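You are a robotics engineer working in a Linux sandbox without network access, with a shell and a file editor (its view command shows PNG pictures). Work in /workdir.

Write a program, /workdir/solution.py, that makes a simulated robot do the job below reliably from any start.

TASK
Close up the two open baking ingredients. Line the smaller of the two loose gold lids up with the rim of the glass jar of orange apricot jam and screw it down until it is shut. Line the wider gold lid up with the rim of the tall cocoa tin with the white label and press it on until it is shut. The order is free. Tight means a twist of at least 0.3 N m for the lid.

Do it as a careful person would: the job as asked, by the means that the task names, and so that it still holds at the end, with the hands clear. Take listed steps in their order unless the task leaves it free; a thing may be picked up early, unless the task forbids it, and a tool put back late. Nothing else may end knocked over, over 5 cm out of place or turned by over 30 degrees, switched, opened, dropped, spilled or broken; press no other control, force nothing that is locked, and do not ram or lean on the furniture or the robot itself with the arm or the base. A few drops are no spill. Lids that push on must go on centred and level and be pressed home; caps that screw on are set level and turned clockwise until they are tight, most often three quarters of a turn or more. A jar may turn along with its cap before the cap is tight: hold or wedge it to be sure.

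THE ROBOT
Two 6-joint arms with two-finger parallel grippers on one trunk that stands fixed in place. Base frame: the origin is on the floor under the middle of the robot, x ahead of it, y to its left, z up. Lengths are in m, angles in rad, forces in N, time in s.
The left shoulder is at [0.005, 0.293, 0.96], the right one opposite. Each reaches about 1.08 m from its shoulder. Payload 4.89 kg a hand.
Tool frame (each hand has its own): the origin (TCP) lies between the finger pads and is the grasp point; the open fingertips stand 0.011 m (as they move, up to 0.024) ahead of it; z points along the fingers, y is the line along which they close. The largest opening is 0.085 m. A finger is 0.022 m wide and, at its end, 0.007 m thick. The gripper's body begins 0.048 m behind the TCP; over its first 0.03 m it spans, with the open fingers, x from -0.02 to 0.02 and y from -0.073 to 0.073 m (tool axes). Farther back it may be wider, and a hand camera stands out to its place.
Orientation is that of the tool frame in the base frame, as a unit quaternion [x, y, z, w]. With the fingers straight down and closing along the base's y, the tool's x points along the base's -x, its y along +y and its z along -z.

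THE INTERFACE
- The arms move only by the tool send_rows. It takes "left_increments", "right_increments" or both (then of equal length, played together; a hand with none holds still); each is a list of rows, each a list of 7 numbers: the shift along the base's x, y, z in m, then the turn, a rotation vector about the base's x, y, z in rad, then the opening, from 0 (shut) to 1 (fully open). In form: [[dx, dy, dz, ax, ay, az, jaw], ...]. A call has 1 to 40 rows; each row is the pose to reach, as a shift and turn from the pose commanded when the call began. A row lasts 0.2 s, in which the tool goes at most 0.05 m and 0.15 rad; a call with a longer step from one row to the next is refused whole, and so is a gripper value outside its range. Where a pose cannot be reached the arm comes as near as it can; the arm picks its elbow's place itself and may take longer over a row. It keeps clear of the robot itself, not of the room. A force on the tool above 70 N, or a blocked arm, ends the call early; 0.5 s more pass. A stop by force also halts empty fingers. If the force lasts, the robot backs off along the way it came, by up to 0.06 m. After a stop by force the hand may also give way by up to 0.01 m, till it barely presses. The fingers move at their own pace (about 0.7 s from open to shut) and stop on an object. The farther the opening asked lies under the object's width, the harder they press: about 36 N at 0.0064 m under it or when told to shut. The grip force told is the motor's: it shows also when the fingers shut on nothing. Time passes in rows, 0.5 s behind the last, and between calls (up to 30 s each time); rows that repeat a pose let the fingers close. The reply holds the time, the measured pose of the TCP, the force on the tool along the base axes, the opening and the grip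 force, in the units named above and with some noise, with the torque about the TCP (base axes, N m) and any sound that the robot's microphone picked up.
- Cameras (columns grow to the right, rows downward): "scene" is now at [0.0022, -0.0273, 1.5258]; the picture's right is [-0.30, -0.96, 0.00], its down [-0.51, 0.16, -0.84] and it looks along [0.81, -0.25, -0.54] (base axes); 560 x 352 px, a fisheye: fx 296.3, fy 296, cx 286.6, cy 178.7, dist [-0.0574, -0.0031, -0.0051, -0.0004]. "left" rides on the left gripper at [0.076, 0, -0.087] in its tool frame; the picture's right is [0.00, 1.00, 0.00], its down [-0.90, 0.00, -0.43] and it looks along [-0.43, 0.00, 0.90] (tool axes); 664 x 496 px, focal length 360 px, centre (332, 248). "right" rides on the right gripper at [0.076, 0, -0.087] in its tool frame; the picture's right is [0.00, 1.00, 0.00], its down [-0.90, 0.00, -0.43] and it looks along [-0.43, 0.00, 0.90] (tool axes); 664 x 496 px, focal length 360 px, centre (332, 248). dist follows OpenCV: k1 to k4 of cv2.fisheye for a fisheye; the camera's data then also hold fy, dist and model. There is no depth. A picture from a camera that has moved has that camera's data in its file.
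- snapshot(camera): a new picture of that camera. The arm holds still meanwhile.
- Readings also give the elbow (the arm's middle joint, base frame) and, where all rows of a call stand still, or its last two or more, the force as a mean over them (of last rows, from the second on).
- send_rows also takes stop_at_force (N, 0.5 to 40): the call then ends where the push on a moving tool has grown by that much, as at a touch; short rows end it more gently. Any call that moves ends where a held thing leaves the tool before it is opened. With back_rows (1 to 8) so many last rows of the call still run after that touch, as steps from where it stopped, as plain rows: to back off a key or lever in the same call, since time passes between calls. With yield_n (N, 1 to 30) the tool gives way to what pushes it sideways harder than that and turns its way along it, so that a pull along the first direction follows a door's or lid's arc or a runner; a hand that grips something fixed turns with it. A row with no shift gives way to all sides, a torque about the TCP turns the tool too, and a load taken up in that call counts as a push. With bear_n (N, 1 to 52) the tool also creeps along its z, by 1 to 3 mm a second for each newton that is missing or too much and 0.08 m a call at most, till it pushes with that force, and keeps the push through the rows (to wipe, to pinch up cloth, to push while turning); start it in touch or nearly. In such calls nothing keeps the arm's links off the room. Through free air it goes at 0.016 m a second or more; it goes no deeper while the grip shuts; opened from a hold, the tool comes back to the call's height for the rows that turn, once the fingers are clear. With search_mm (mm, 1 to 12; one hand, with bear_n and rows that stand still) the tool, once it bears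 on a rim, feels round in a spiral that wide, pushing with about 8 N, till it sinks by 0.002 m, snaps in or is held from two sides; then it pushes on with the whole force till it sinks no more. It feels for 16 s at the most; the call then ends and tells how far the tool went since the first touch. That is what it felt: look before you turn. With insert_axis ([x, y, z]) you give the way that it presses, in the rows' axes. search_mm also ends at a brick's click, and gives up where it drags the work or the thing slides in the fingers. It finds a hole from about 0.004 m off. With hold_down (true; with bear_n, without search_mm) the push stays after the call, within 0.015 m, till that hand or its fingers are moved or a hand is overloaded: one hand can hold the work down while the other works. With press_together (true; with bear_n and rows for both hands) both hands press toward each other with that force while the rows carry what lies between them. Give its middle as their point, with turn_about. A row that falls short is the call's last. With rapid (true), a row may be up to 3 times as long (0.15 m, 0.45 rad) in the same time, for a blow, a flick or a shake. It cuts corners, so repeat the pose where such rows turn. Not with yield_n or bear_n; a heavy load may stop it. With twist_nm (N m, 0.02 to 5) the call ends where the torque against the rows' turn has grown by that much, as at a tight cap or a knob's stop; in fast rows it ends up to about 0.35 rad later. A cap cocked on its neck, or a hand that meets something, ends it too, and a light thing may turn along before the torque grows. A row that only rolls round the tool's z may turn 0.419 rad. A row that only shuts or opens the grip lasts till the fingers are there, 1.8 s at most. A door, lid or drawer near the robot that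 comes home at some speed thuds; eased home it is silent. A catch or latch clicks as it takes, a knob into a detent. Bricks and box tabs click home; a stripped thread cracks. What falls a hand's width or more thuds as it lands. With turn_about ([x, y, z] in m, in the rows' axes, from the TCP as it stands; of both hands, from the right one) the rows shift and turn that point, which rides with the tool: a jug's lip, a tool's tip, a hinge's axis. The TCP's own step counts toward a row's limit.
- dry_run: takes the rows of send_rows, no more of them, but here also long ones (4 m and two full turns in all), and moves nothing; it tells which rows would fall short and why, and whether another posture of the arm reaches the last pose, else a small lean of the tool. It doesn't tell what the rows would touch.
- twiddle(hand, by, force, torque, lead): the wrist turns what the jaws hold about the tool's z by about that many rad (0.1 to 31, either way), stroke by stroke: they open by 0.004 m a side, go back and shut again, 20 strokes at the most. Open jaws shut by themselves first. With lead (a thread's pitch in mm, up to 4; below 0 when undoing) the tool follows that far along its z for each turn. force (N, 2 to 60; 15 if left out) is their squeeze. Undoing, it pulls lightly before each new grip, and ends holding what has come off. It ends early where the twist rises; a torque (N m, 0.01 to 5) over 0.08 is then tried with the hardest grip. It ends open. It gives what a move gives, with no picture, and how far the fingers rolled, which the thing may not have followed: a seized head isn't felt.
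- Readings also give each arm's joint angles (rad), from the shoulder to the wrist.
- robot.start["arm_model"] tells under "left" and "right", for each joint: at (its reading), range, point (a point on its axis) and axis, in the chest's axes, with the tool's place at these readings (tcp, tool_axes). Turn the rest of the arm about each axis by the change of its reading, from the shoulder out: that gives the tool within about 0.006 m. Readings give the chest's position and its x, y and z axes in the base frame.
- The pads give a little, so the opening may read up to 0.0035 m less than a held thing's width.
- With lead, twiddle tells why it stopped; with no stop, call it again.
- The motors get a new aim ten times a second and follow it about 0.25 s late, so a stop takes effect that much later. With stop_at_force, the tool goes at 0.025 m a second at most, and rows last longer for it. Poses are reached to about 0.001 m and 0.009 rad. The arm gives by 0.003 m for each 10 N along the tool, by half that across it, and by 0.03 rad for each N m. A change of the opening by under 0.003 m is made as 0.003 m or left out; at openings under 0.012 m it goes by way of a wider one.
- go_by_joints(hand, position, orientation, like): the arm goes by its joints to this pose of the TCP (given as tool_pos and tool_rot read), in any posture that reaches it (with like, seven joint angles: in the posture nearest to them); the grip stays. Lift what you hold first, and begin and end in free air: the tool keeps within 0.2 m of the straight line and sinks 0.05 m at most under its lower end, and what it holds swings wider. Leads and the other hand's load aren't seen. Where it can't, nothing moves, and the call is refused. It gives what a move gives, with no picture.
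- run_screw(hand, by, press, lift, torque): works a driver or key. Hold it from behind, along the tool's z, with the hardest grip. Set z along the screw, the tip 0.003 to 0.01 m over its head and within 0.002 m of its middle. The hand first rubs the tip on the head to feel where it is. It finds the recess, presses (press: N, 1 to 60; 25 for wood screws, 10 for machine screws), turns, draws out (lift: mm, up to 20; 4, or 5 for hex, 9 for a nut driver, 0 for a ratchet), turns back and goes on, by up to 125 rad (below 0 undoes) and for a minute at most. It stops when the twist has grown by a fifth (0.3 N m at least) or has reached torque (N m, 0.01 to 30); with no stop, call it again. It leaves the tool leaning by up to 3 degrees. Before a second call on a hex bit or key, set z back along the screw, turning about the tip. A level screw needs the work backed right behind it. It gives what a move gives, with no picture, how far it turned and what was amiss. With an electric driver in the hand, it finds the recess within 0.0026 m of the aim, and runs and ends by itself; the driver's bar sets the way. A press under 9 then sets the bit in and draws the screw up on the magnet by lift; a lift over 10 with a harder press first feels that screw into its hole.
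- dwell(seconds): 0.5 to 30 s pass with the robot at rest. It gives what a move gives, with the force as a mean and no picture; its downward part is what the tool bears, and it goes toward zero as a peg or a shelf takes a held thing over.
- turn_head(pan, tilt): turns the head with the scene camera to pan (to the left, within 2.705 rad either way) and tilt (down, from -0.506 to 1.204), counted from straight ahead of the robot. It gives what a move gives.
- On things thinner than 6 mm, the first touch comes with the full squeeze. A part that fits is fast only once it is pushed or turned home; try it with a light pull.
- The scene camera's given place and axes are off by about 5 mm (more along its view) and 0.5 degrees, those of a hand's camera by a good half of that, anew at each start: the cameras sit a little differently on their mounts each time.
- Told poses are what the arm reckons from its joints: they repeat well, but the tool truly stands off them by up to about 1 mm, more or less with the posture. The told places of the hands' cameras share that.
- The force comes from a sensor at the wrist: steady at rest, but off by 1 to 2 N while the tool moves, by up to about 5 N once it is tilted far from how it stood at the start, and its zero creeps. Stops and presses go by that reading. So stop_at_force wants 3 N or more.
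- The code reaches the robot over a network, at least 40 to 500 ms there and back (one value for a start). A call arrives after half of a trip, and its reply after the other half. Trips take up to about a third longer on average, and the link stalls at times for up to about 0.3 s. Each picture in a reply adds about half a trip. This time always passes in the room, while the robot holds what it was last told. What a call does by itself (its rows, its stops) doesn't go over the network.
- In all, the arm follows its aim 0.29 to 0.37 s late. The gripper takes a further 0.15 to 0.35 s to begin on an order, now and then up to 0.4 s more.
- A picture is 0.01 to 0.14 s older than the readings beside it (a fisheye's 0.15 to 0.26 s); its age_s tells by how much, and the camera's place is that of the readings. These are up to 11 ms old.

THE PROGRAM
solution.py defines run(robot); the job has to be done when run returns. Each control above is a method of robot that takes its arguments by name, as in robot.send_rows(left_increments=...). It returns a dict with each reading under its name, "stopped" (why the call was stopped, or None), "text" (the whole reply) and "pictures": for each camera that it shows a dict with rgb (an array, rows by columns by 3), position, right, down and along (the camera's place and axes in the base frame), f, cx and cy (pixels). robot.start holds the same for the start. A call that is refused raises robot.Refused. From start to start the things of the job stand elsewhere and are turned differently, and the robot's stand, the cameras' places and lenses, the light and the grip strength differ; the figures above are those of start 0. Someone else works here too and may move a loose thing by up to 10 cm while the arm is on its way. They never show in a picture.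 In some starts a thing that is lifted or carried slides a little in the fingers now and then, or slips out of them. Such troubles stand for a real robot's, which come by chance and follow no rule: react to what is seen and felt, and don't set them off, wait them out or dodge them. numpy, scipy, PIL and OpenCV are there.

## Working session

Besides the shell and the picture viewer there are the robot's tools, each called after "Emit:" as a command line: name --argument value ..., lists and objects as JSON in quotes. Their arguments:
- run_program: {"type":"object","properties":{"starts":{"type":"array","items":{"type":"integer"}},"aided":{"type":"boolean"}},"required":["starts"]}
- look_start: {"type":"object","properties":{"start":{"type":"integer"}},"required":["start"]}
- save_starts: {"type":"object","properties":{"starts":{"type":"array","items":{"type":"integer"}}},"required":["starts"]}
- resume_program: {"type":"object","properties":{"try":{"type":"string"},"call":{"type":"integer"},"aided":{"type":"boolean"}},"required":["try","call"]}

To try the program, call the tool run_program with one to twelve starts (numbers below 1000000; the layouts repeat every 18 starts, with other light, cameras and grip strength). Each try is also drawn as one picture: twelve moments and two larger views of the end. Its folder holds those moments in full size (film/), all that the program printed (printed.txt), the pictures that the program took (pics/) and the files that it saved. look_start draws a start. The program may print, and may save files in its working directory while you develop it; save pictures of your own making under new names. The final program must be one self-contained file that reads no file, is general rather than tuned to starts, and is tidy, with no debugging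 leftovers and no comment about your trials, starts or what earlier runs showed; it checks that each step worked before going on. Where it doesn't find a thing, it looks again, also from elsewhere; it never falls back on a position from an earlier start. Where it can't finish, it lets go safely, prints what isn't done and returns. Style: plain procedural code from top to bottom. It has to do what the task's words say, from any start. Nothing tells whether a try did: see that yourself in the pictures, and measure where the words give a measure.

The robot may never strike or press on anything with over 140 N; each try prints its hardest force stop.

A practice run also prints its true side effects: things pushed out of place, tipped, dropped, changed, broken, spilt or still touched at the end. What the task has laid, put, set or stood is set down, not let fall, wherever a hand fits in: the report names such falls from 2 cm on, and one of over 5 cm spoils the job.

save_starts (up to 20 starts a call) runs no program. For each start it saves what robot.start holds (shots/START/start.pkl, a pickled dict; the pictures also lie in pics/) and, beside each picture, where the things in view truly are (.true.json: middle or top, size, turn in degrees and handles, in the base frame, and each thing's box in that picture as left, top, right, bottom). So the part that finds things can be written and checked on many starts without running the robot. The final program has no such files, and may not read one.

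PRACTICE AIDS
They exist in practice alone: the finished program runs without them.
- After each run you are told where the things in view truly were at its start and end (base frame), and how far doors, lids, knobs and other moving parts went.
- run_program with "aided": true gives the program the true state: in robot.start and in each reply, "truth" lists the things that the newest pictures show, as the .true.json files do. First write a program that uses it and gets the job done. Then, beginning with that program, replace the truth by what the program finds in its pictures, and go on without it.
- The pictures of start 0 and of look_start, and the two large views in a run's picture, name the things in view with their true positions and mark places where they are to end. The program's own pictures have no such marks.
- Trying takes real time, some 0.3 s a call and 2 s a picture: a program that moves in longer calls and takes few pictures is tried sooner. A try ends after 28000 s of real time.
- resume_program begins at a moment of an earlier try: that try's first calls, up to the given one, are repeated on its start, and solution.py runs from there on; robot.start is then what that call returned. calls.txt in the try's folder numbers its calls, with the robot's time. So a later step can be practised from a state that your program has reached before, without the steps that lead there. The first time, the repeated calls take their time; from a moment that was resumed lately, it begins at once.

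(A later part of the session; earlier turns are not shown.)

```bash
cd /workdir; cat src/c_cam.py src/d_find.py src/e_fit.py
```

```text
# ---------------------------------------------------------------- pictures

FREE_ROWS = 300     # the fingers stay below this row of a hand camera's picture


def make_view(picture, mount):
    """A picture with its camera's place and projection, corrected by mount (turn, shift)."""
    axes = np.array([picture["right"], picture["down"], picture["along"]], float).T
    lens = np.array([[picture["f"], 0, picture["cx"]], [0, picture["f"], picture["cy"]], [0, 0, 1]])
    return SimpleNamespace(rgb=picture["rgb"], eye=np.array(picture["position"]) + axes @ mount[3:],
                           matrix=lens @ (axes @ Rotation.from_rotvec(mount[:3]).as_matrix()).T)


def take_picture(job, hand):
    return job.robot.snapshot(camera=hand)["pictures"][hand]


def take_view(job, hand):
    return make_view(take_picture(job, hand), job.mount[hand])


def project(view, points):
    rays = (points - view.eye) @ view.matrix.T
    return rays[..., :2] / rays[..., 2:]


def onto_counter(view, pixels):
    rays = np.c_[pixels, np.ones(len(pixels))] @ np.linalg.inv(view.matrix).T
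    return view.eye + rays * (COUNTER - view.eye[2]) / rays[:, 2:]


def plan_view(view, image, corner, cell, size):
    """The image as a map of the level plane through corner; columns run along x, rows along y."""
    homography = view.matrix @ np.c_[[cell, 0, 0], [0, cell, 0], corner - view.eye]
    return cv2.warpPerspective(image, homography, size, flags=cv2.INTER_LINEAR | cv2.WARP_INVERSE_MAP)


def free_area(view):
    mask = np.zeros(view.rgb.shape[:2], np.float32)
    mask[4:FREE_ROWS, 4:-4] = 1
    return mask


def match_counter(first, second, reach):
    """Pixels of two views that show the same specks of the worktop."""
    size, half = 600, 12
    cell = (first.eye[2] - COUNTER) / 400
    middle = np.mean([onto_counter(view, [[332, 150]])[0] for view in (first, second)], axis=0)
    corner = middle - np.array([1, 1, 0]) * cell * size / 2
    maps, shared = [], np.ones((size, size), np.float32)
    for view in (first, second):
        grey = plan_view(view, view.rgb.mean(axis=2, dtype=np.float32), corner, cell, (size, size))
        maps.append(cv2.GaussianBlur(grey, (0, 0), 1) - cv2.GaussianBlur(grey, (0, 0), 5))
        shared *= plan_view(view, free_area(view), corner, cell, (size, size))
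    shared = cv2.erode(shared, np.ones((2 * half + 1, 2 * half + 1)))
    wide, pairs = half + reach, []
    for y, x in itertools.product(range(wide, size - wide, 2 * half), repeat=2):
        if shared[y, x] < 0.99:
            continue
        fit = cv2.matchTemplate(maps[1][y - wide:y + wide + 1, x - wide:x + wide + 1],
                                maps[0][y - half:y + half + 1, x - half:x + half + 1], cv2.TM_CCOEFF_NORMED)
        j, i = np.unravel_index(fit.argmax(), fit.shape)
        if fit[j, i] < 0.7 or min(i, j) == 0 or max(i, j) == 2 * reach:
            continue
        before, after = np.array([fit[j, i - 1], fit[j - 1, i]]), np.array([fit[j, i + 1], fit[j + 1, i]])
        sharpness = 2 * fit[j, i] - before - after
        if sharpness.min() > 0.05:
            shift = np.array([i, j]) - reach + (after - before) / (2 * sharpness)
            pairs.append([[x, y, 0], [x + shift[0], y + shift[1], 0]])
    points = corner + cell * np.reshape(pairs, (-1, 2, 3))
    return project(first, points[:, 0]), project(second, points[:, 1])


def mismatch(mount, pictures, matches, spread):
    views = [make_view(picture, mount) for picture in pictures]
    gaps = [(onto_counter(views[i], a) - onto_counter(views[j], b))[:, :2] for (i, j), (a, b) in matches.items()]
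    return np.r_[np.concatenate(gaps).ravel() / 0.0005, mount / spread]


def calibrate(pictures):
    """How the camera really sits on its mount: the turn and shift that make its views of the worktop agree."""
    mount, spread = np.zeros(6), np.repeat([0.005, 0.003], 3)
    for reach, loss in ((18, "soft_l1"), (5, "cauchy")):
        views = [make_view(picture, mount) for picture in pictures]
        matches = {(i, j): match_counter(views[i], views[j], reach)
                   for i, j in itertools.combinations(range(len(views)), 2)}
        mount = least_squares(mismatch, mount, loss=loss, x_scale=spread, args=(pictures, matches, spread)).x
    return mount


# ---------------------------------------------------------------- finding the things

MAP_CORNER, MAP_CELL, MAP_SIZE = np.array([0.40, -0.66]), 0.0015, (440, 800)
CIRCLE = {"tin": 0.0385, "jar": 0.0355, "wide": 0.040, "small": 0.0297}
JAM_LEVEL = 0.068
STATIONS = [{"left": [(0.68, 0.20), (0.68, 0.02)], "right": [(0.68, -0.34), (0.68, -0.16)]},
            {"left": [(0.58, 0.10), (0.78, 0.20), (0.68, 0.38)], "right": [(0.58, -0.08), (0.78, -0.24), (0.68, -0.50)]}]


def yellowness(rgb):
    rgb = rgb.astype(np.float32)
    return (rgb[..., 1] - rgb[..., 2]) / (rgb.max(axis=-1) + 20)


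def circle_map(view, name, height):
    """For each place on the map, how well the view shows the thing's circle at that height, from 0 to 1."""
    radius, corner = CIRCLE[name], at_height(MAP_CORNER, COUNTER + height)
    colour = yellowness(view.rgb)
    image = np.sqrt(view.rgb.mean(axis=2, dtype=np.float32) / 255) if name == "tin" else np.clip(colour, 0, 0.4)
    image, free, warm = (plan_view(view, layer, corner, MAP_CELL, MAP_SIZE)
                         for layer in (image, free_area(view), np.float32(colour > 0.18)))
    slope = cv2.Sobel(image, -1, 1, 0, scale=1 / 8) + 1j * cv2.Sobel(image, -1, 0, 1, scale=1 / 8)
    edges = cv2.blur(np.dstack([(slope**2).real, (slope**2).imag, np.abs(slope)**2]), (2, 2), anchor=(0, 0))
    edges = edges[..., :2] / (edges[..., 2:] + 0.02**2) * free[..., None]
    steps = np.arange(-32, 33) * MAP_CELL
    offset = steps + 1j * steps[:, None] + (1 + 1j) * MAP_CELL / 2
    ring = np.exp(-0.5 * ((np.abs(offset) - radius) / 0.001)**2)
    ring, disc = ring / ring.sum(), np.abs(offset) < 0.8 * radius
    turn = ring * np.exp(2j * np.angle(offset))
    roundness = cv2.filter2D(edges[..., 0], -1, turn.real) + cv2.filter2D(edges[..., 1], -1, turn.imag)
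    fill = cv2.filter2D(warm, -1, disc / disc.sum())
    return np.maximum(roundness, 0) * (1 - fill if name == "tin" else np.minimum(1, 2 * fill))


def find(views, name, heights, least, taken):
    """Where, at one of these heights, the views best agree on the thing's circle; None if they do not."""
    places = MAP_CORNER + MAP_CELL * np.dstack(np.meshgrid(*map(np.arange, MAP_SIZE)))
    found = None
    for height in heights:
        score = np.sort([circle_map(view, name, height) for view in views], axis=0)[-3:].mean(axis=0)
        for place in taken:
            score[np.linalg.norm(places - place[:2], axis=2) < 0.045] = 0
        best = np.unravel_index(score.argmax(), score.shape)
        print(". find", name, height, places[best].round(3), score[best].round(2))
        if score[best] > least:
            least, found = score[best], at_height(places[best], COUNTER + height)
    return found


def identify(job, views):
    """The middle of the top of each thing that the views show."""
    places = {}
    for lid, vessel in VESSEL.items():
        if lid not in job.held.values():
            place = find(views, lid, [HEIGHT[lid]], 0.62, places.values())
            if place is None:
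                place = find(views, lid, HEIGHT[vessel] + np.linspace(0.004, HEIGHT[lid], 3), 0.55, places.values())
                if place is not None:
                    places[vessel] = at_height(place, COUNTER + HEIGHT[vessel])
            if place is not None:
                places[lid] = place
    for vessel, height in (("tin", HEIGHT["tin"]), ("jar", JAM_LEVEL)):
        if vessel not in places:
            place = find(views, vessel, [height], 0.35, places.values())
            if place is not None:
                places[vessel] = at_height(place, COUNTER + HEIGHT[vessel])
    return places


def survey(job, wanted):
    """Look over the worktop with both hands, and from further places if a wanted thing is missing."""
    views = []
    for stations in STATIONS:
        for hand in SIDE:
            park(job, OTHER[hand])
            pictures = []
            for k, station in enumerate(stations[hand]):
                for yaw in (-1.5, 0.0, 1.5)[::(-1)**k]:
                    travel(job, hand, at_height(station, 1.2), yaw, 0.0)
                    pictures.append(take_picture(job, hand))
            if hand not in job.mount:
                job.mount[hand] = calibrate(pictures)
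            views += [make_view(picture, job.mount[hand]) for picture in pictures]
        job.places = identify(job, views)
        job.spots += [at_height(place, COUNTER) for place in job.places.values()]
        missing = [name for name in wanted if name not in job.places and name not in job.held.values()]
        if not missing:
            return
    raise Setback("cannot find " + " or ".join(TITLE[name] for name in missing))


# ---------------------------------------------------------------- measuring closely

SPOKES = np.array([heading(a) for a in np.arange(90) * np.pi / 45])
MOUTH = {"tin": np.arange(0.0370, 0.0400, 0.0003), "jar": np.arange(0.0235, 0.0300, 0.0003)}
MOUTH_CLEAR = {"tin": 0.25, "jar": 0.08}
LID_SHAPE = {"wide": (0.0398, 0.0405, 0.0340), "small": (0.0295, 0.0302, 0.0244)}   # top, skirt and groove radius


def sample(view, image, points):
    pixels = project(view, points).astype(np.float32).reshape(len(points), -1, 2)
    values = cv2.remap(image, pixels, None, cv2.INTER_LINEAR, borderMode=cv2.BORDER_REPLICATE)
    return values.reshape(points.shape[:-1] + image.shape[2:])


def climb(score, spans, steps):
    """The offsets, within about spans, at which score(offsets, blur) peaks, searched on ever finer grids."""
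    steps = np.array(steps, float)
    grid = np.array(list(itertools.product(*(np.arange(-round(a / b), round(a / b) + 1) for a, b in zip(spans, steps)))))
    best = np.zeros(len(steps))
    for blur in (1.0, 0.6, 0.35, 0.35, 0.35):
        trials = best + grid * steps
        scores = np.concatenate([score(part, 0.001 * blur) for part in np.array_split(trials, len(trials) // 500 + 1)])
        best = trials[scores.argmax()]
        grid, steps = np.array(list(itertools.product(range(-2, 3), repeat=len(steps)))), steps / 2
    return best, scores.max()


def fit_mouth(view, name, guess):
    """Middle of the tin's or jar's mouth seen from above, where its rings are concentric, or None."""
    image = np.sqrt(view.rgb.astype(np.float32) / 255)

    def score(offsets, blur):
        middles = guess + np.c_[offsets, np.zeros(len(offsets))]
        inner, outer = (sample(view, image, middles[:, None, None] + (MOUTH[name][:, None, None] + gap) * SPOKES)
                        for gap in (-blur, blur))
        return (np.tanh((outer - inner) / 0.08).mean(axis=2)**2).mean(axis=(1, 2))

    offset, quality = climb(score, (0.009, 0.009), (0.001, 0.001))
    print(". mouth", name, np.round(offset * 1e3, 1), round(quality, 2))
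    return guess + np.r_[offset, 0] if quality > MOUTH_CLEAR[name] else None


def lid_images(view):
    shade = view.rgb.astype(np.float32) / 255
    return np.dstack([np.clip(yellowness(view.rgb), 0, 0.4), shade @ np.float32([0.5, 0.5, -0.25])]), shade


def lid_evidence(view, name, images, tops, frames, blur):
    """For each trial pose of a lid (middle of its top, axes): the step in colour and in brightness
    across its outline, and the contrast of the groove on its top."""
    top_radius, skirt_radius, groove_radius = LID_SHAPE[name]
    gold, shade = images
    spokes = SPOKES @ frames.transpose(0, 2, 1)
    tops, axes = tops[:, None], frames[:, None, :, 2]
    facing = ((view.eye - tops) * spokes).sum(axis=2, keepdims=True) > skirt_radius
    outline = tops + np.where(facing, skirt_radius * spokes - HEIGHT[name] * axes, top_radius * spokes)
    edge = sample(view, gold, outline - blur * spokes) - sample(view, gold, outline + blur * spokes)
    inner, groove, outer = (sample(view, shade, tops + (groove_radius + gap) * spokes) for gap in (-0.0017, 0, 0.0017))
    line = np.maximum(0, ((groove - inner) * (groove - outer)).sum(axis=2))
    return np.c_[(edge / np.sqrt(np.abs(edge) + 0.02)).mean(axis=1), ((line + 1e-4)**0.25).mean(axis=1)]


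def fit_lid(view, name, poses, spans, steps):
    """The offsets for which poses(offsets) puts the lid where the view shows it, or None if it shows none."""
    images = lid_images(view)
    best, _ = climb(lambda offsets, blur: lid_evidence(view, name, images, *poses(offsets), blur) @ [0.5, 1, 1.5],
                    spans, steps)
    evidence = lid_evidence(view, name, images, *poses(best[None]), 0.0015)[0]
    print(". lid", name, np.round(best * 1e3, 1), evidence.round(2))
    return best if evidence[0] > 0.25 else None


def fit_lying_lid(view, name, guess):
    """Middle of the top of a lid that lies level near guess, or None."""
    def poses(offsets):
        return guess + np.c_[offsets, np.zeros(len(offsets))], np.tile(np.eye(3), (len(offsets), 1, 1))

    offset = fit_lid(view, name, poses, (0.012, 0.012), (0.001, 0.001))
    return None if offset is None else guess + np.r_[offset, 0]


def fit_held_lid(job, hand, view):
    """Middle of the held lid's top in tool axes, and the hand's tilt that brings the lid level."""
    pos, rot = tool_pose(job, hand)

    def poses(offsets):
        return pos + rot.apply(offsets[:, :3]), (rot * Rotation.from_euler("Y", np.pi + offsets[:, 3:])).as_matrix()

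    offset = fit_lid(view, job.held[hand], poses, (0.018, 0, 0.027, 0.56), (0.0015, 0.0005, 0.0015, 0.08))
    if offset is None:
        raise Setback("the lid does not sit between the fingers as it should")
    return offset[:3], offset[3]
```

```bash
cd /workdir; cat src/f_carry.py src/g_close.py; cat dev/wrap.py dev/off.py dev/build.sh dev/lg.sh dev/show.py
```

```text
# ---------------------------------------------------------------- carrying a lid

GRIP_DEPTH = {"wide": 0.0040, "small": -0.0055}     # of the TCP below the lid's top
OPENING = {"wide": 1.0, "small": 0.9}
GRIP_WIDTH = {"wide": (0.079, 0.0856), "small": (0.057, 0.064)}
TILTS = (0.0, -0.09, -0.18, -0.27, -0.36, -0.45)
FACET_STEP = 0.13   # the wide lid's skirt passes the open fingers only across its flats


def choose_yaw(job, hand, pos, tilt, ignore, wish, leeway=0.0):
    """A yaw for coming straight down to pos, clear of the other things and facing away from the light."""
    best, best_merit = None, -np.inf
    for yaw in bearing(hand, pos) + np.linspace(-WRIST_RANGE, WRIST_RANGE, 55):
        near = {yaw - leeway, yaw + leeway}
        if all(reachable(hand, at_height(pos, z), y, tilt) for y in near for z in (pos[2], TRAVEL)):
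            gap = min(clearance(job, hand, pos, attitude(y, tilt), ignore) for y in near)
            merit = min(gap, 0.035) - 0.005 * max(np.cos(yaw), -0.5) - 0.0005 * abs(yaw - wish)
            if gap > 0.004 and merit > best_merit:
                best, best_merit = yaw, merit
    return best


def look_down_on(job, hand, point, wish):
    """A view from straight above point, or as nearly as the arm allows, with a yaw near wish."""
    yaws = sorted(bearing(hand, point) + np.linspace(-WRIST_RANGE, WRIST_RANGE, 37), key=lambda yaw: abs(yaw - wish))
    for tilt, yaw in itertools.product((-0.07, -0.25, -0.45, -0.65), yaws):
        pos = point - attitude(yaw, tilt).apply(CAMERA + [-0.014, 0, 0.2])
        pos[2] = max(pos[2], TRAVEL)
        if reachable(hand, pos, yaw, tilt):
            park(job, OTHER[hand])
            travel(job, hand, pos, yaw, tilt)
            return take_view(job, hand)
    raise Setback(f"the {hand} hand cannot get above its work")


def locate_lid(job, hand, lid, wish):
    place = fit_lying_lid(look_down_on(job, hand, job.places[lid], wish), lid, job.places[lid])
    if place is None:
        raise Setback(f"{TITLE[lid]} is no longer where it was")
    job.places[lid] = place
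    return place


def grip_point(lid, top):
    return top - GRIP_DEPTH[lid] * UP


def at_work(lid, top):
    """The things that the hand is meant to come close to when the lid's top is at top."""
    return (lid, VESSEL[lid]) if top[2] > COUNTER + HEIGHT[VESSEL[lid]] else (lid,)


def choose_carry(job, lid, start, goal, hands):
    """Hand, tilt and the yaws for taking the lid at start and setting it down at goal, or None."""
    for tilt, hand in itertools.product(TILTS, hands):
        take = choose_yaw(job, hand, grip_point(lid, start), tilt, at_work(lid, start), 0.0, FACET_STEP * (lid == "wide"))
        put = None if take is None else choose_yaw(job, hand, grip_point(lid, goal), tilt, at_work(lid, goal), take)
        if put is not None:
            return hand, tilt, take, put
    return None


def aim_at_lid(job, hand, lid, yaw, tilt):
    """Bring the open fingers just above the lid and centre them on it by a close look."""
    for _ in range(3):
        top = job.places[lid]
        settle_at(job, hand, top + 0.019 * UP, yaw, tilt, stop_at_force=6)
        seen = fit_lying_lid(take_view(job, hand), lid, top)
        if seen is None:
            raise Setback(f"{TITLE[lid]} is no longer where it was")
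        job.places[lid] = seen
        if np.linalg.norm(seen - top) < 0.002:
            return settle_at(job, hand, seen + 0.017 * UP, yaw, tilt)
    raise Setback(f"{TITLE[lid]} does not lie still")


def pick_up(job, hand, lid, yaw, tilt):
    top = locate_lid(job, hand, lid, yaw)
    job.jaw[hand] = OPENING[lid]
    travel(job, hand, at_height(top, TRAVEL), yaw, tilt)
    for turn in FACET_STEP * np.array([0, 1, -1, 0.5, -0.5]):
        aim_at_lid(job, hand, lid, yaw + turn, tilt)
        depth = grip_point(lid, top)[2]
        feel_down(job, hand, depth, step=0.001)
        if tool_pose(job, hand)[0][2] < depth + 0.003:
            break
        go(job, hand, at_height(tool_pose(job, hand)[0], top[2] + 0.019), step=0.005)
    else:
        raise Setback(f"the fingers do not get down around {TITLE[lid]}")
    width = set_jaw(job, hand, 0.0)
    if not GRIP_WIDTH[lid][0] < width < GRIP_WIDTH[lid][1]:
        raise Setback(f"the fingers missed {TITLE[lid]}")
    job.held[hand] = lid
    del job.places[lid]
    rise(job, hand)


def lower_lid(job, hand, top, yaw, view):
    """Bring the held lid level to where its top's middle is at top, as far as touch allows.
    Gives how far above that it stopped, and the TCP's height at which it would be there."""
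    lid = job.held[hand]
    offset, tilt = fit_held_lid(job, hand, view)
    hover = top + (HEIGHT[lid] + 0.008) * UP
    pos = hover - attitude(yaw, tilt).apply(offset)
    travel(job, hand, at_height(pos, max(pos[2], TRAVEL)), yaw, tilt)
    for _ in range(3):
        settle_at(job, hand, pos, yaw, tilt, stop_at_force=6)
        before = pos
        offset, tilt = fit_held_lid(job, hand, take_view(job, hand))
        pos = hover - attitude(yaw, tilt).apply(offset)
        if np.linalg.norm(pos - before) < 0.003:
            break
    settle_at(job, hand, pos, yaw, tilt, stop_at_force=6)
    home = pos[2] - (hover - top)[2]
    feel_down(job, hand, home - 0.004)
    return home


def let_go(job, hand):
    lid, job.held[hand] = job.held[hand], None
    set_jaw(job, hand, OPENING[lid])
    go(job, hand, tool_pose(job, hand)[0] + 0.03 * UP, step=0.003)
    rise(job, hand)


def put_on(job, lid):
    """Fetch the lid and set it into the mouth of its vessel."""
    vessel = VESSEL[lid]
    seat = job.places[vessel] + SEAT[lid] * UP
    hand = next((hand for hand in SIDE if job.held[hand] == lid), None)
    if hand is None:
        plan = choose_carry(job, lid, job.places[lid], seat, sorted(SIDE, key=lambda h: np.linalg.norm(seat - SHOULDER[h])))
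        if plan is None:
            raise Setback(f"no hand can take {TITLE[lid]} to {TITLE[vessel]}")
        hand, tilt, take, put = plan
        print(". plan", plan)
        pick_up(job, hand, lid, take, tilt)
    else:
        tilt = fit_held_lid(job, hand, take_view(job, hand))[1]
        put = choose_yaw(job, hand, grip_point(lid, seat), tilt, (lid, vessel), tool_angles(job, hand)[0])
    view = look_down_on(job, hand, job.places[vessel], put)
    mouth = fit_mouth(view, vessel, job.places[vessel])
    if mouth is None:
        raise Setback(f"{TITLE[vessel]} is no longer where it was")
    job.places[vessel] = mouth
    home = lower_lid(job, hand, mouth + SEAT[lid] * UP, put, view)
    height = tool_pose(job, hand)[0][2]
    print(". down", round((height - home) * 1e3, 1))
    if height > home + SEAT_SLACK[lid]:
        height = bear_down(job, hand, 10, rows=3, search_mm=4)
        print(". searched", round((height - home) * 1e3, 1))
    if height > home + SEAT_SLACK[lid]:
        raise Setback(f"{TITLE[lid]} does not go onto the rim")
    let_go(job, hand)
    job.places[lid] = mouth + SEAT[lid] * UP


# ---------------------------------------------------------------- closing the tin

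def touch_top(job, hand, top, yaw, tilt, depth):
    """Feel down onto top with the shut fingertips, at most depth below it; gives the height of their lowest edge."""
    tip = attitude(yaw, tilt).apply([0.011 * np.sign(tilt), 0, 0.024])
    job.jaw[hand] = 0.0
    travel(job, hand, at_height(top - tip, TRAVEL), yaw, tilt)
    settle_at(job, hand, top - tip + 0.008 * UP, yaw, tilt, stop_at_force=6)
    feel_down(job, hand, top[2] - tip[2] - depth)
    return tool_pose(job, hand)[0][2] + tip[2]


def choose_touch(job, top, ignore):
    for tilt, hand in itertools.product(TILTS, sorted(SIDE, key=lambda h: np.linalg.norm(top - SHOULDER[h]))):
        yaw = choose_yaw(job, hand, top + 0.024 * UP, tilt, ignore, tool_angles(job, hand)[0])
        if yaw is not None:
            return hand, yaw, tilt
    raise Setback("no hand reaches the lid")


def close_tin(job):
    if job.places.get("wide", UP * COUNTER)[2] < job.places["tin"][2]:
        put_on(job, "wide")
    hand, yaw, tilt = choose_touch(job, job.places["wide"], ("wide", "tin"))
    top = locate_lid(job, hand, "wide", yaw)
    level = touch_top(job, hand, top, yaw, tilt, 0.012)
    before = tool_pose(job, hand)[0][2]
    level -= before - bear_down(job, hand, 40, rows=10)
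    print(". pressed", round(before, 4), round(level, 4))
    rise(job, hand)
    set_jaw(job, hand, 1.0)
    if abs(level - (job.places["tin"][2] + SHUT["wide"])) > 0.003:
        raise Setback("the wide lid is not home")


# ---------------------------------------------------------------- closing the jar

HOLD_TILT = np.radians(60)
STROKE = 0.8        # the turning hand swings this far to either side of the holding hand
CAP_OPENING = 0.88


def hold_path(jar, yaw):
    """Poses of the left hand on its way to a side grip of the jar: above, before it and around it."""
    grip = at_height(jar, COUNTER + 0.052) - 0.008 * attitude(yaw, HOLD_TILT).apply(UP)
    before = grip - 0.075 * heading(yaw)
    return [at_height(before, TRAVEL + 0.07), before, grip]


def choose_hold(job, jar):
    """The yaw from which the left hand gets at the jar with the most room, or None."""
    best, best_merit = None, -np.inf
    for yaw in np.radians(np.arange(-70, 41, 5)):
        path, rot = hold_path(jar, yaw), attitude(yaw, HOLD_TILT)
        if all(arm_posture("left", pos, rot)[0] >= SPARE_REACH for pos in path):
            gap = min(clearance(job, "left", pos, rot, ("jar", "small")) for pos in np.linspace(path[1], path[2], 4))
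            merit = min(gap, 0.04) - 0.01 * abs(yaw + 0.4)
            if gap > 0.005 and merit > best_merit:
                best, best_merit = yaw, merit
    return best


def hold_jar(job, yaw):
    above, before, grip = hold_path(job.places["jar"], yaw)
    job.jaw["left"] = 1.0
    travel(job, "left", PARK["left"], yaw, HOLD_TILT)
    travel(job, "left", above, yaw, HOLD_TILT)
    job.holding = yaw
    settle_at(job, "left", before, yaw, HOLD_TILT, stop_at_force=6)
    settle_at(job, "left", grip, yaw, HOLD_TILT, step=0.004, stop_at_force=5)
    if not 0.064 < set_jaw(job, "left", 0.0) < 0.076:
        raise Setback("the left hand missed the jar")


def release_jar(job):
    """Open both hands and take them away from the jar."""
    set_jaw(job, "right", CAP_OPENING)
    rise(job, "right")
    set_jaw(job, "left", 1.0)
    above, before, _ = hold_path(job.places["jar"], job.holding)
    if tool_pose(job, "left")[0][2] < before[2] + 0.01:
        go(job, "left", before, step=0.008)
    go(job, "left", above)
    go(job, "left", PARK["left"])
    go(job, "left", PARK["left"], 0.0, 0.0)
    job.holding = None


def twist_cap(job, cap, yaw):
    """Turn the cap clockwise, stroke by stroke, until it resists; gives the angle turned and the twist that it bears."""
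    turned, twist = 0.0, 0.0
    for _ in range(6):
        settle_at(job, "right", grip_point("small", cap), yaw + STROKE, 0.0, stop_at_force=8)
        zero = reading(job, "right", "moment")[2]
        if not GRIP_WIDTH["small"][0] < set_jaw(job, "right", 0.0) < GRIP_WIDTH["small"][1]:
            raise Setback("the fingers missed the lid on the jar")
        stopped = go(job, "right", tool_pose(job, "right")[0], yaw - STROKE, swing=0.06, bear_n=6, twist_nm=0.45)
        turned += yaw + STROKE - tool_angles(job, "right")[0]
        twist = reading(job, "right", "moment")[2] - zero
        ease_off(job, "right")
        if stopped or twist > 0.3:
            for _ in range(8):
                go(job, "right", tool_pose(job, "right")[0], tool_angles(job, "right")[0] - 0.015)
                twist = reading(job, "right", "moment")[2] - zero
                if twist > 0.5:
                    break
            print(". twist", round(np.degrees(turned)), round(twist, 2))
            if twist > 0.36:
                break
        set_jaw(job, "right", CAP_OPENING)
    return turned, twist


def close_jar(job):
    if job.places.get("small", UP * COUNTER)[2] < job.places["jar"][2]:
        put_on(job, "small")
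    yaw = choose_hold(job, job.places["jar"])
    if yaw is None:
        raise Setback("the left hand cannot get at the jar")
    cap = locate_lid(job, "right", "small", yaw + STROKE)
    job.places["jar"] = at_height(cap, job.places["jar"][2])
    job.jaw["right"] = CAP_OPENING
    travel(job, "right", at_height(cap, TRAVEL), yaw + STROKE, 0.0)
    hold_jar(job, yaw)
    aim_at_lid(job, "right", "small", yaw + STROKE, 0.0)
    turned, twist = twist_cap(job, job.places["small"], yaw)
    release_jar(job)
    if twist <= 0.36:
        raise Setback("the small lid does not get tight")


# ---------------------------------------------------------------- the job

def get_clear(job):
    """After a setback: let go of what is not carried, and lift the hands off the work."""
    if job.holding is not None:
        release_jar(job)
    for hand in SIDE:
        lid = job.held[hand]
        if lid and reading(job, hand, "grip_width") < GRIP_WIDTH[lid][0]:
            job.held[hand] = None
        if not job.held[hand] and job.jaw[hand] < 0.5:
            set_jaw(job, hand, 1.0)
        rise(job, hand)


def run(robot):
    job = SimpleNamespace(robot=robot, reply=robot.start, jaw=dict.fromkeys(SIDE, 1.0), held=dict.fromkeys(SIDE),
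                          mount={}, places={}, spots=[], holding=None)
    for lid, close in (("wide", close_tin), ("small", close_jar)):
        for _ in range(4):
            try:
                survey(job, (lid, VESSEL[lid]))
                close(job)
                print(f"{TITLE[VESSEL[lid]]} is shut")
                break
            except Setback as setback:
                print(f"setback: {setback}")
                get_clear(job)
        else:
            print(f"not done: {TITLE[VESSEL[lid]]} is not shut")
    for hand in SIDE:
        park(job, hand)


# ======== development wrapper (not part of the final program) ========
_run = run
TRUTH = {}
def run(robot):
    import sys, pickle, io, contextlib, traceback
    log = []
    out = sys.stdout
    def note(r):
        for t in r.get('truth', []) or []:
            n = t['name']
            if n == 'lid': n = 'wide' if max(t['size']) > 0.075 else 'small'
            n = {'cocoa tin': 'tin', 'apricot jam jar': 'jar'}.get(n, n)
            TRUTH[n] = t
    class Proxy:
        Refused = robot.Refused
        start = robot.start
        n = 0
        last = robot.start
        def __getattr__(self, name):
            def call(**kw):
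                f = sys._getframe(1); chain = []
                while f and f.f_code.co_name != 'run': chain.append(f.f_code.co_name); f = f.f_back
                tag = '<'.join(c for c in chain if c not in ('follow', 'take_picture', 'take_view') and not c.startswith('<'))
                r = getattr(robot, name)(**kw); Proxy.n += 1; note(r)
                if name == 'snapshot':
                    h = kw['camera']
                    log.append(dict(tag=tag, n=Proxy.n, hand=h, pic=r['pictures'][h], truth=dict(TRUTH), seen=[t['name'] for t in r.get('truth', [])],
                                    tcp=Proxy.last.get(h + '_tool_pos'), rot=Proxy.last.get(h + '_tool_rot'), width=Proxy.last.get(h + '_grip_width')))
                    print(f'#{Proxy.n} pic{len(log) - 1} {tag}')
                elif name != 'dry_run':
                    Proxy.last = r
                    h = kw.get('hand') or ('left' if 'left_increments' in kw else 'right')
                    more = [l.split('; the comm')[0][:150] for l in r['text'].split('\n') if not l.startswith(('left_', 'right_', 'chest', 'head', 'time_s', 'left joints', 'right joints'))]
                    opts = ','.join(f'{k}={v}' for k, v in kw.items() if not k.endswith('increments') and k != 'insert_axis')
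                    print(f"#{Proxy.n} t{r['time_s']} {tag[:40]} {h[0]} {opts} p{r[h + '_tool_pos']} F{r[h + '_wrist_force']} M{r[h + '_moment']} w{r[h + '_grip_width']}/{r[h + '_finger_force']} {more or ''}")
                return r
            return call
    note(robot.start)
    buf = io.StringIO()
    with contextlib.redirect_stdout(buf):
        try: _run(Proxy())
        except Exception: traceback.print_exc(file=buf)
    open('log.txt', 'w').write(buf.getvalue())
    pickle.dump(log, open('log.pkl', 'wb'))
    print('\n'.join(l for l in buf.getvalue().split('\n') if l and l[0] not in '#.')[:1500])
import pickle,os,sys,glob,time
import numpy as np,cv2
src=''.join(open(f).read() for f in sorted(glob.glob('/workdir/src/*.py')))
exec(compile(src,'core','exec'))
def load(run):
    L=pickle.load(open(f'/workdir/runs/{run}/log.pkl','rb'))
    f=f'/workdir/runs/{run}/mount.pkl'
    if not os.path.exists(f):
        pickle.dump({h:calibrate([e['pic'] for e in L if e['hand']==h and e['tag'].startswith('survey')][:6]) for h in('left','right')},open(f,'wb'))
    M=pickle.load(open(f,'rb'))
    for e in L: e['v']=make_view(e['pic']  ,M[e['hand']])
    return L
R14=[f'014_start{s}' for s in(18,19,20,22,25,28,30,31,32,33,34,35)]
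R11=[f'011_start{s}' for s in(1,2,3,5,6,7,8,9,11,12,13)]
#!/bin/bash
# build.sh dev|final [extra files]
cd /workdir; m=$1; shift
if [ $m = dev ]; then cat src/*.py "$@" dev/wrap.py > solution.py; else cat src/*.py | grep -v 'print("\. ' > solution.py; fi
python -c "import ast;ast.parse(open('solution.py').read())"; wc -l solution.py
#!/bin/bash
# lg.sh run from to
grep -v -E "survey|<park" /workdir/runs/$1/log.txt | sed -e 's/, /,/g' -e 's/ M\[[^,]*,[^,]*,/ M[/' -e 's/stop_at_force/sf/' -e 's/go<//' -e 's/np.float64//g' | sed -n "$2,$3p" | cut -c1-${4:-190}
import sys,pickle,cv2,numpy as np
out,cols,sc=sys.argv[1],int(sys.argv[2]),float(sys.argv[3]); ims=[]
for a in sys.argv[4:]:
    run,tags=a.split(':'); L=pickle.load(open(f'runs/{run}/log.pkl','rb'))
    for t in tags.split(','):
        es=[L[int(t)]] if t.isdigit() else [e for e in L if e['tag']==t]
        for e in es:
            i=cv2.resize(e['pic']['rgb'][:,:,::-1].copy(),None,fx=sc,fy=sc,interpolation=cv2.INTER_AREA)
            cv2.putText(i,f"{run} {e['tag']} {e['hand']}",(4,14),0,0.45,(0,255,0),1); ims.append(i)
while len(ims)%cols: ims.append(np.zeros_like(ims[0]))
cv2.imwrite(out,np.vstack([np.hstack(ims[k:k+cols]) for k in range(0,len(ims),cols)]))
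```

```bash
cd /workdir; dev/lg.sh 015_start0 1 140 210; python dev/show.py dev/m.png 3 0.8 015_start0:28,29,30,31,32,33,34,35,36
```

```text
. find wide 0.018 [0.678 0.13 ] 0.84
. find small 0.014 [ 0.667 -0.039] 0.9
. find tin 0.126 [0.78  0.019] 0.73
. find jar 0.068 [ 0.77  -0.366] 0.57
. plan ('left',0.0,(-1.7406295769463298),(-2.144468576008659))
#28 t64.4 travel<look_down_on<locate_lid<pick_u l  p[0.6664,0.0618,1.0797] F[0.0,0.1,0.2] M[0.01] w0.0852/0.0 
#29 pic12 look_down_on<locate_lid<pick_up<put_on<close_tin
. lid wide [ 2.1 -0.5] [0.55 0.75 0.57]
#30 t66.2 travel<pick_up<put_on<close_tin l  p[0.6795,0.1302,1.0804] F[0.0,-0.3,0.1] M[0.0] w0.0852/0.0 
#31 t72.9 settle_at<aim_at_lid<pick_up<put_on<c l sf=6 p[0.6795,0.1303,0.9375] F[0.0,0.4,0.8] M[0.03] w0.0852/0.0 
#32 t74.1 settle_at<aim_at_lid<pick_up<put_on<c l sf=6 p[0.6794,0.1295,0.9367] F[-0.5,-0.5,1.0] M[0.02] w0.0852/0.0 
#33 t75.3 settle_at<aim_at_lid<pick_up<put_on<c l sf=6 p[0.6797,0.1303,0.9367] F[-0.2,0.1,0.2] M[0.01] w0.0852/0.0 
#34 pic13 aim_at_lid<pick_up<put_on<close_tin
. lid wide [0.1 0.2] [0.61 0.5  0.5 ]
#35 t76.7 settle_at<aim_at_lid<pick_up<put_on<c l  p[0.6795,0.1303,0.9348] F[-0.3,-0.1,0.1] M[0.02] w0.0852/0.1 
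#36 t81.9 feel_down<pick_up<put_on<close_tin l sf=4 p[0.6799,0.1304,0.9137] F[-0.1,0.2,0.8] M[0.02] w0.0852/0.0 
#37 t83.7 set_jaw<pick_up<put_on<close_tin l  p[0.6799,0.1304,0.914] F[0.1,0.0,1.2] M[-0.01] w0.0844/35.6 
#38 t86.5 rise<pick_up<put_on<close_tin l  p[0.6797,0.1304,1.0801] F[-0.6,0.2,-0.4] M[-0.01] w0.0844/35.2 
#39 t88.8 travel<look_down_on<put_on<close_tin l  p[0.7257,-0.0253,1.1349] F[0.4,-0.4,-0.3] M[0.0] w0.0844/35.0 
#40 pic14 look_down_on<put_on<close_tin
. mouth tin [0.3 0.4] 0.58
. lid wide [-0.8  0.1 -3.7  5. ] [0.59 0.39 0.61]
#41 t91.4 travel<lower_lid<put_on<close_tin l  p[0.7808,0.0204,1.0795] F[0.1,-0.5,-0.2] M[0.01] w0.0844/35.6 
#42 t93.4 settle_at<lower_lid<put_on<close_tin l sf=6 p[0.7798,0.0205,1.0535] F[0.1,0.0,0.3] M[0.0] w0.0844/35.3 
#43 t94.5 settle_at<lower_lid<put_on<close_tin l sf=6 p[0.7798,0.0204,1.0535] F[0.0,-0.3,0.5] M[0.0] w0.0844/35.2 
#44 t95.7 settle_at<lower_lid<put_on<close_tin l sf=6 p[0.7808,0.0201,1.0535] F[0.0,-0.4,-0.1] M[-0.02] w0.0844/35.8 
#45 pic15 lower_lid<put_on<close_tin
. lid wide [ -0.7  -0.2  -3.2 -10. ] [0.59 0.4  0.5 ]
#46 t97.6 settle_at<lower_lid<put_on<close_tin l sf=6 p[0.7799,0.0205,1.0536] F[0.0,0.3,-0.1] M[0.01] w0.0844/35.1 
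#47 t98.8 settle_at<lower_lid<put_on<close_tin l sf=6 p[0.7807,0.0203,1.0533] F[-0.2,-0.1,0.0] M[0.02] w0.0844/35.6 
#48 t100.0 settle_at<lower_lid<put_on<close_tin l sf=6 p[0.7807,0.0202,1.0543] F[-0.2,-0.5,0.4] M[0.01] w0.0844/35.2 
#49 t103.9 feel_down<lower_lid<put_on<close_tin l sf=4 p[0.7801,0.0205,1.0266] F[-0.6,-0.8,0.7] M[0.0] w0.0844/36.1 ['stopped in row 16 (left hand): the force on the tool changed by as much as was asked']
. down -1.2
#50 t105.3 set_jaw<let_put_on<close_tin l  p[0.7801,0.0205,1.0265] F[-0.4,-0.3,0.3] M[0.01] w0.0852/0.1 
#51 t108.5 let_go<put_on<close_tin l  p[0.7803,0.0204,1.0559] F[0.2,-0.2,-0.1] M[-0.01] w0.0852/0.1 
#52 t109.9 rise<let_go<put_on<close_tin l  p[0.7804,0.0203,1.0803] F[-0.6,-0.1,0.2] M[0.0] w0.0852/0.1 
#53 t111.7 travel<look_down_on<locate_lid<close_ l  p[0.7261,-0.0246,1.1394] F[-0.3,-0.3,0.3] M[-0.01] w0.0852/0.1 
#54 pic16 look_down_on<locate_lid<close_tin
. lid wide [-0.1  0.6] [0.57 0.71 0.58]
#55 t114.3 travel<touch_top<close_tin l  p[0.7799,0.0205,1.0804] F[-0.3,-0.5,0.5] M[0.01] w0.0/28.9 
#56 t116.0 settle_at<touch_top<close_tin l sf=6 p[0.7794,0.0207,1.0627] F[-0.2,-0.3,0.2] M[0.03] w0.0/28.4 
#57 t117.2 settle_at<touch_top<close_tin l sf=6 p[0.7802,0.0203,1.0632] F[0.3,-0.2,0.3] M[-0.01] w0.0/28.7 
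#58 t118.3 settle_at<touch_top<close_tin l sf=6 p[0.7792,0.0208,1.0629] F[0.2,0.1,0.2] M[-0.01] w0.0/28.5 
#59 t120.5 feel_down<touch_top<close_tin l sf=4 p[0.7795,0.0207,1.0544] F[-0.5,0.0,0.8] M[0.01] w0.0/26.3 ['stopped in row 7 (left hand): the force on the tool changed by as much as was asked']
#60 t123.5 bear_down<close_tin l bear_n=40 p[0.7792,0.0205,1.0524] F[0.2,0.7,40.5] M[0.02] w0.0/25.5 ['heard: snap']
#61 t124.6 ease_off<bear_down<close_tin l  p[0.7794,0.0201,1.053] F[1.7,-1.1,5.0] M[0.02] w0.0/26.0 
. pressed 1.0544 1.0284
#62 t126.0 rise<close_tin l  p[0.7796,0.0203,1.0765] F[0.0,-0.3,-0.2] M[0.0] w0.0/28.7 
#63 t128.2 set_jaw<close_tin l  p[0.7797,0.0204,1.0774] F[0.0,-0.1,0.4] M[0.01] w0.0852/0.1 
the cocoa tin is shut
. find wide 0.018 [ 0.796 -0.372] 0.37
. find wide 0.13 [0.775 0.021] 0.56
. find wide 0.137 [0.774 0.024] 0.43
. find wide 0.144 [0.77  0.013] 0.36
. find small 0.014 [ 0.667 -0.039] 0.9
. find jar 0.068 [ 0.77  -0.366] 0.57
. plan ('right',0.0,(2.8724381898737814),(2.58667329032501))
#89 t185.1 travel<look_down_on<locate_lid<pick_u r  p[0.6291,-0.0736,1.1247] F[0.8,1.3,-0.2] M[0.01] w0.0852/0.1 
#90 t188.9 travel<look_down_on<locate_lid<pick_u r  p[0.5986,-0.0232,1.0795] F[0.6,0.1,-0.1] M[0.0] w0.0852/0.1 
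#91 pic29 look_down_on<locate_lid<pick_up<put_on<close_jar
. lid small [ 2.8 -1.6] [0.52 0.71 0.49]
#92 t190.8 travel<pick_up<put_on<close_jar r  p[0.6701,-0.0409,1.08] F[1.4,0.5,-0.4] M[0.0] w0.0772/0.0 
#93 t197.6 settle_at<aim_at_lid<pick_up<put_on<c r sf=6 p[0.6703,-0.0408,0.9335] F[1.0,0.4,0.6] M[0.0] w0.0772/0.1 
#94 t198.8 settle_at<aim_at_lid<pick_up<put_on<c r sf=6 p[0.6693,-0.0403,0.9325] F[0.9,0.4,0.1] M[0.01] w0.0772/0.0 
#95 t200.0 settle_at<aim_at_lid<pick_up<put_on<c r sf=6 p[0.6704,-0.0407,0.9335] F[1.3,-0.2,-0.7] M[0.0] w0.0772/0.0 
#96 pic30 aim_at_lid<pick_up<put_on<close_jar
. lid small [0.8 0.5] [0.54 0.48 0.62]
#97 t201.5 settle_at<aim_at_lid<pick_up<put_on<c r  p[0.6706,-0.0397,0.9306] F[0.0,0.2,-0.1] M[0.0] w0.0772/0.1 
#98 t202.6 settle_at<aim_at_lid<pick_up<put_on<c r  p[0.6702,-0.0408,0.9313] F[1.0,0.3,-0.8] M[0.0] w0.0772/0.1 
#99 t203.8 settle_at<aim_at_lid<pick_up<put_on<c r  p[0.6706,-0.0399,0.9306] F[0.9,0.0,-0.1] M[0.01] w0.0772/0.3 
#100 t207.2 feel_down<pick_up<put_on<close_jar r sf=4 p[0.6707,-0.0397,0.9199] F[0.9,0.5,-0.2] M[0.0] w0.0772/0.0 
#101 t209.6 set_jaw<pick_up<put_on<close_jar r  p[0.6707,-0.0397,0.92] F[0.9,0.7,-0.5] M[0.0] w0.0605/35.2 
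#102 t212.3 rise<pick_up<put_on<close_jar r  p[0.6701,-0.0398,1.0794] F[0.6,0.7,0.0] M[-0.01] w0.0605/35.3 
#103 t215.1 travel<look_down_on<put_on<close_jar r  p[0.711,-0.3295,1.1119] F[0.7,0.5,-0.2] M[-0.01] w0.0605/35.3 
#104 pic31 look_down_on<put_on<close_jar
. mouth jar [ 4.9 -4.3] 0.09
. lid small [  -2.    -0.5   14.3 -285. ] [0.47 0.34 0.51]
#105 t217.4 travel<lower_lid<put_on<close_jar r  p[0.7739,-0.3693,1.0798] F[0.8,1.3,-1.2] M[-0.07] w0.0605/36.0 
#106 t219.7 settle_at<lower_lid<put_on<close_jar r sf=6 p[0.7736,-0.3693,1.0461] F[0.9,1.2,-1.5] M[-0.05] w0.0605/35.7 
#107 t220.9 settle_at<lower_lid<put_on<close_jar r sf=6 p[0.773,-0.3702,1.0463] F[0.6,0.6,-1.7] M[-0.02] w0.0605/35.9 
#108 t222.1 settle_at<lower_lid<put_on<close_jar r sf=6 p[0.7735,-0.3692,1.0463] F[0.6,0.8,-1.0] M[-0.04] w0.0605/35.7 
#109 pic32 lower_lid<put_on<close_jar
. lid small [   1.5    0.4    9.9 -140. ] [0.41 0.23 0.46]
#110 t224.3 settle_at<lower_lid<put_on<close_jar r sf=6 p[0.7733,-0.3683,1.0421] F[1.1,1.7,-0.5] M[-0.04] w0.0605/35.7 
#111 t225.5 settle_at<lower_lid<put_on<close_jar r sf=6 p[0.7732,-0.3684,1.0407] F[0.9,0.9,0.0] M[-0.02] w0.0605/35.3 
#112 t226.7 settle_at<lower_lid<put_on<close_jar r sf=6 p[0.7731,-0.3693,1.042] F[0.3,1.1,-0.8] M[-0.02] w0.0605/35.7 
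#113 pic33 lower_lid<put_on<close_jar
. lid small [-1.40e+00  2.00e-01  1.35e+01 -2.55e+02] [0.48 0.36 0.48]
#114 t228.7 settle_at<lower_lid<put_on<close_jar r sf=6 p[0.7739,-0.3686,1.0455] F[1.4,1.4,-1.2] M[-0.08] w0.0605/35.0 
#115 t229.9 settle_at<lower_lid<put_on<close_jar r sf=6 p[0.7739,-0.3686,1.0453] F[1.2,1.0,-1.0] M[-0.06] w0.0605/35.7 
#116 t231.1 settle_at<lower_lid<put_on<close_jar r sf=6 p[0.7735,-0.3695,1.0455] F[1.1,1.4,-1.3] M[-0.05] w0.0605/35.9 
#117 pic34 lower_lid<put_on<close_jar
. lid small [   0.8    0.    11.  -165. ] [0.35 0.17 0.44]
#118 t232.9 settle_at<lower_lid<put_on<close_jar r sf=6 p[0.7729,-0.3686,1.0432] F[1.1,0.9,-1.2] M[-0.03] w0.0605/36.1 
#119 t234.1 settle_at<lower_lid<put_on<close_jar r sf=6 p[0.7738,-0.369,1.0422] F[-0.6,0.7,-0.2] M[0.0] w0.0605/35.7 
#120 t235.3 settle_at<lower_lid<put_on<close_jar r sf=6 p[0.7728,-0.3685,1.043] F[0.0,1.1,-1.2] M[-0.02] w0.0605/35.8 
#121 t238.2 feel_down<lower_lid<put_on<close_jar r sf=4 p[0.7728,-0.3683,1.0272] F[-0.3,1.1,0.5] M[-0.02] w0.0605/35.5 ['stopped in row 11 (right hand): the force on the tool changed by as much as was asked']
. down 6.5
#122 t256.2 bear_down<put_on<close_jar r bear_n=10,search_mm=4 p[0.7718,-0.364,1.015] F[-3.5,-0.3,7.4] M[-0.01] w0.0605/35.3 ['the right tool went since the first touch: [-0.0009,0.0047,-0.0039]']
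#123 t257.4 ease_off<bear_down<put_on<close_jar r  p[0.7725,-0.3634,1.0151] F[-1.4,-1.7,-0.4] M[0.0] w0.0605/35.3 
. searched -5.7
#124 t259.1 set_jaw<let_put_on<close_jar r  p[0.7726,-0.3629,1.0149] F[0.8,0.7,-1.1] M[-0.02] w0.0772/0.1 
#125 t262.4 let_go<put_on<close_jar r  p[0.7723,-0.363,1.0453] F[0.7,0.9,-1.5] M[-0.04] w0.0772/0.0 
#126 t263.7 rise<let_go<put_on<close_jar r  p[0.7725,-0.3628,1.079] F[1.6,1.0,-1.6] M[-0.04] w0.0772/0.1 
#127 t268.7 travel<look_down_on<locate_lid<close_ r  p[0.8415,-0.3474,1.1188] F[0.9,-0.3,-0.5] M[0.0] w0.0772/0.1 
#128 pic35 look_down_on<locate_lid<close_jar
. lid small [-1.1  8.4] [0.51 0.62 0.5 ]
#129 t270.8 travel<close_jar r  p[0.7744,-0.3623,1.0796] F[0.0,0.2,-1.4] M[0.01] w0.0744/0.0 
#130 t274.5 travel<hold_jar<close_jar l  p[0.4202,0.4003,1.2001] F[-0.4,-0.8,-1.6] M[0.05] w0.0852/0.1 
#131 t280.2 travel<hold_jar<close_jar l  p[0.7026,-0.3211,1.1497] F[0.1,-0.6,-1.1] M[0.03] w0.0852/0.0 
#132 t288.9 settle_at<hold_jar<close_jar l sf=6 p[0.7033,-0.3209,0.9564] F[-0.5,-0.8,-0.8] M[0.11] w0.0852/0.1 
#133 t290.1 settle_at<hold_jar<close_jar l sf=6 p[0.7042,-0.3211,0.9565] F[-0.3,-0.9,-0.5] M[0.09] w0.0852/0.1 
#134 t291.3 settle_at<hold_jar<close_jar l sf=6 p[0.7034,-0.3208,0.9556] F[0.0,-1.1,-1.1] M[0.11] w0.0852/0.1 
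#135 t296.1 settle_at<hold_jar<close_jar l sf=5 p[0.7681,-0.3588,0.9557] F[-0.2,-0.6,-0.7] M[0.03] w0.0852/0.0 
#136 t297.2 settle_at<hold_jar<close_jar l sf=5 p[0.7682,-0.3588,0.9556] F[-0.2,-0.9,-1.1] M[0.06] w0.0852/0.1 
#137 t298.4 settle_at<hold_jar<close_jar l sf=5 p[0.768,-0.3587,0.9566] F[-0.7,-0.8,-1.0] M[0.08] w0.0852/0.0 
#138 t300.4 set_jaw<hold_jar<close_jar l  p[0.7681,-0.3578,0.957] F[-0.1,-1.4,-1.6] M[0.09] w0.0712/35.5 
#139 t303.4 settle_at<aim_at_lid<close_jar r sf=6 p[0.7743,-0.3619,1.029] F[0.1,-0.2,-0.2] M[0.03] w0.0744/0.2 
#140 pic36 aim_at_lid<close_jar
. lid small [-1.3 -0.1] [0.07 0.17 0.47]
setback: the small lid is no longer where it was
#141 t305.1 set_jaw<release_jar<get_clear r  p[0.7743,-0.362,1.0291] F[0.5,-0.2,-0.3] M[0.02] w0.0744/0.1 
#142 t306.6 rise<release_jar<get_clear r  p[0.7741,-0.3621,1.0798] F[0.8,0.9,-0.8] M[0.01] w0.0744/0.1 
#143 t308.4 set_jaw<release_jar<get_clear l  p[0.7681,-0.3578,0.9571] F[0.0,-1.3,-1.3] M[0.07] w0.0848/0.1 
#144 t311.4 release_jar<get_clear l  p[0.7036,-0.3208,0.9552] F[0.0,-0.9,-1.5] M[0.07] w0.0848/0.0 
#145 t313.6 release_jar<get_clear l  p[0.7033,-0.3217,1.151] F[-0.5,-0.8,-1.0] M[0.08] w0.0848/0.1 
#146 t319.1 release_jar<get_clear l  p[0.4206,0.3999,1.1994] F[0.5,-1.5,-1.4] M[0.08] w0.0848/0.1 
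#147 t322.9 release_jar<get_clear l  p[0.4201,0.4004,1.1997] F[0.3,0.4,-0.3] M[0.05] w0.0848/0.1 
. find wide 0.018 [ 0.802 -0.39 ] 0.32
. find wide 0.13 [0.775 0.021] 0.55
. find wide 0.137 [0.774 0.015] 0.43
. find wide 0.144 [0.77  0.013] 0.37
. find small 0.014 [ 0.812 -0.356] 0.24
. find small 0.107 [ 0.774 -0.362] 0.71
. find small 0.11199999999999999 [ 0.77  -0.362] 0.68
. find small 0.11699999999999999 [ 0.768 -0.362] 0.58
. find tin 0.126 [ 0.865 -0.005] 0.22
#174 t386.6 travel<look_down_on<locate_lid<close_ r  p[0.8395,-0.3377,1.1151] F[1.3,0.3,0.0] M[0.01] w0.0744/0.0 
#175 pic49 look_down_on<locate_lid<close_jar
. lid small [ 1.1 -0.8] [0.54 0.58 0.5 ]
```

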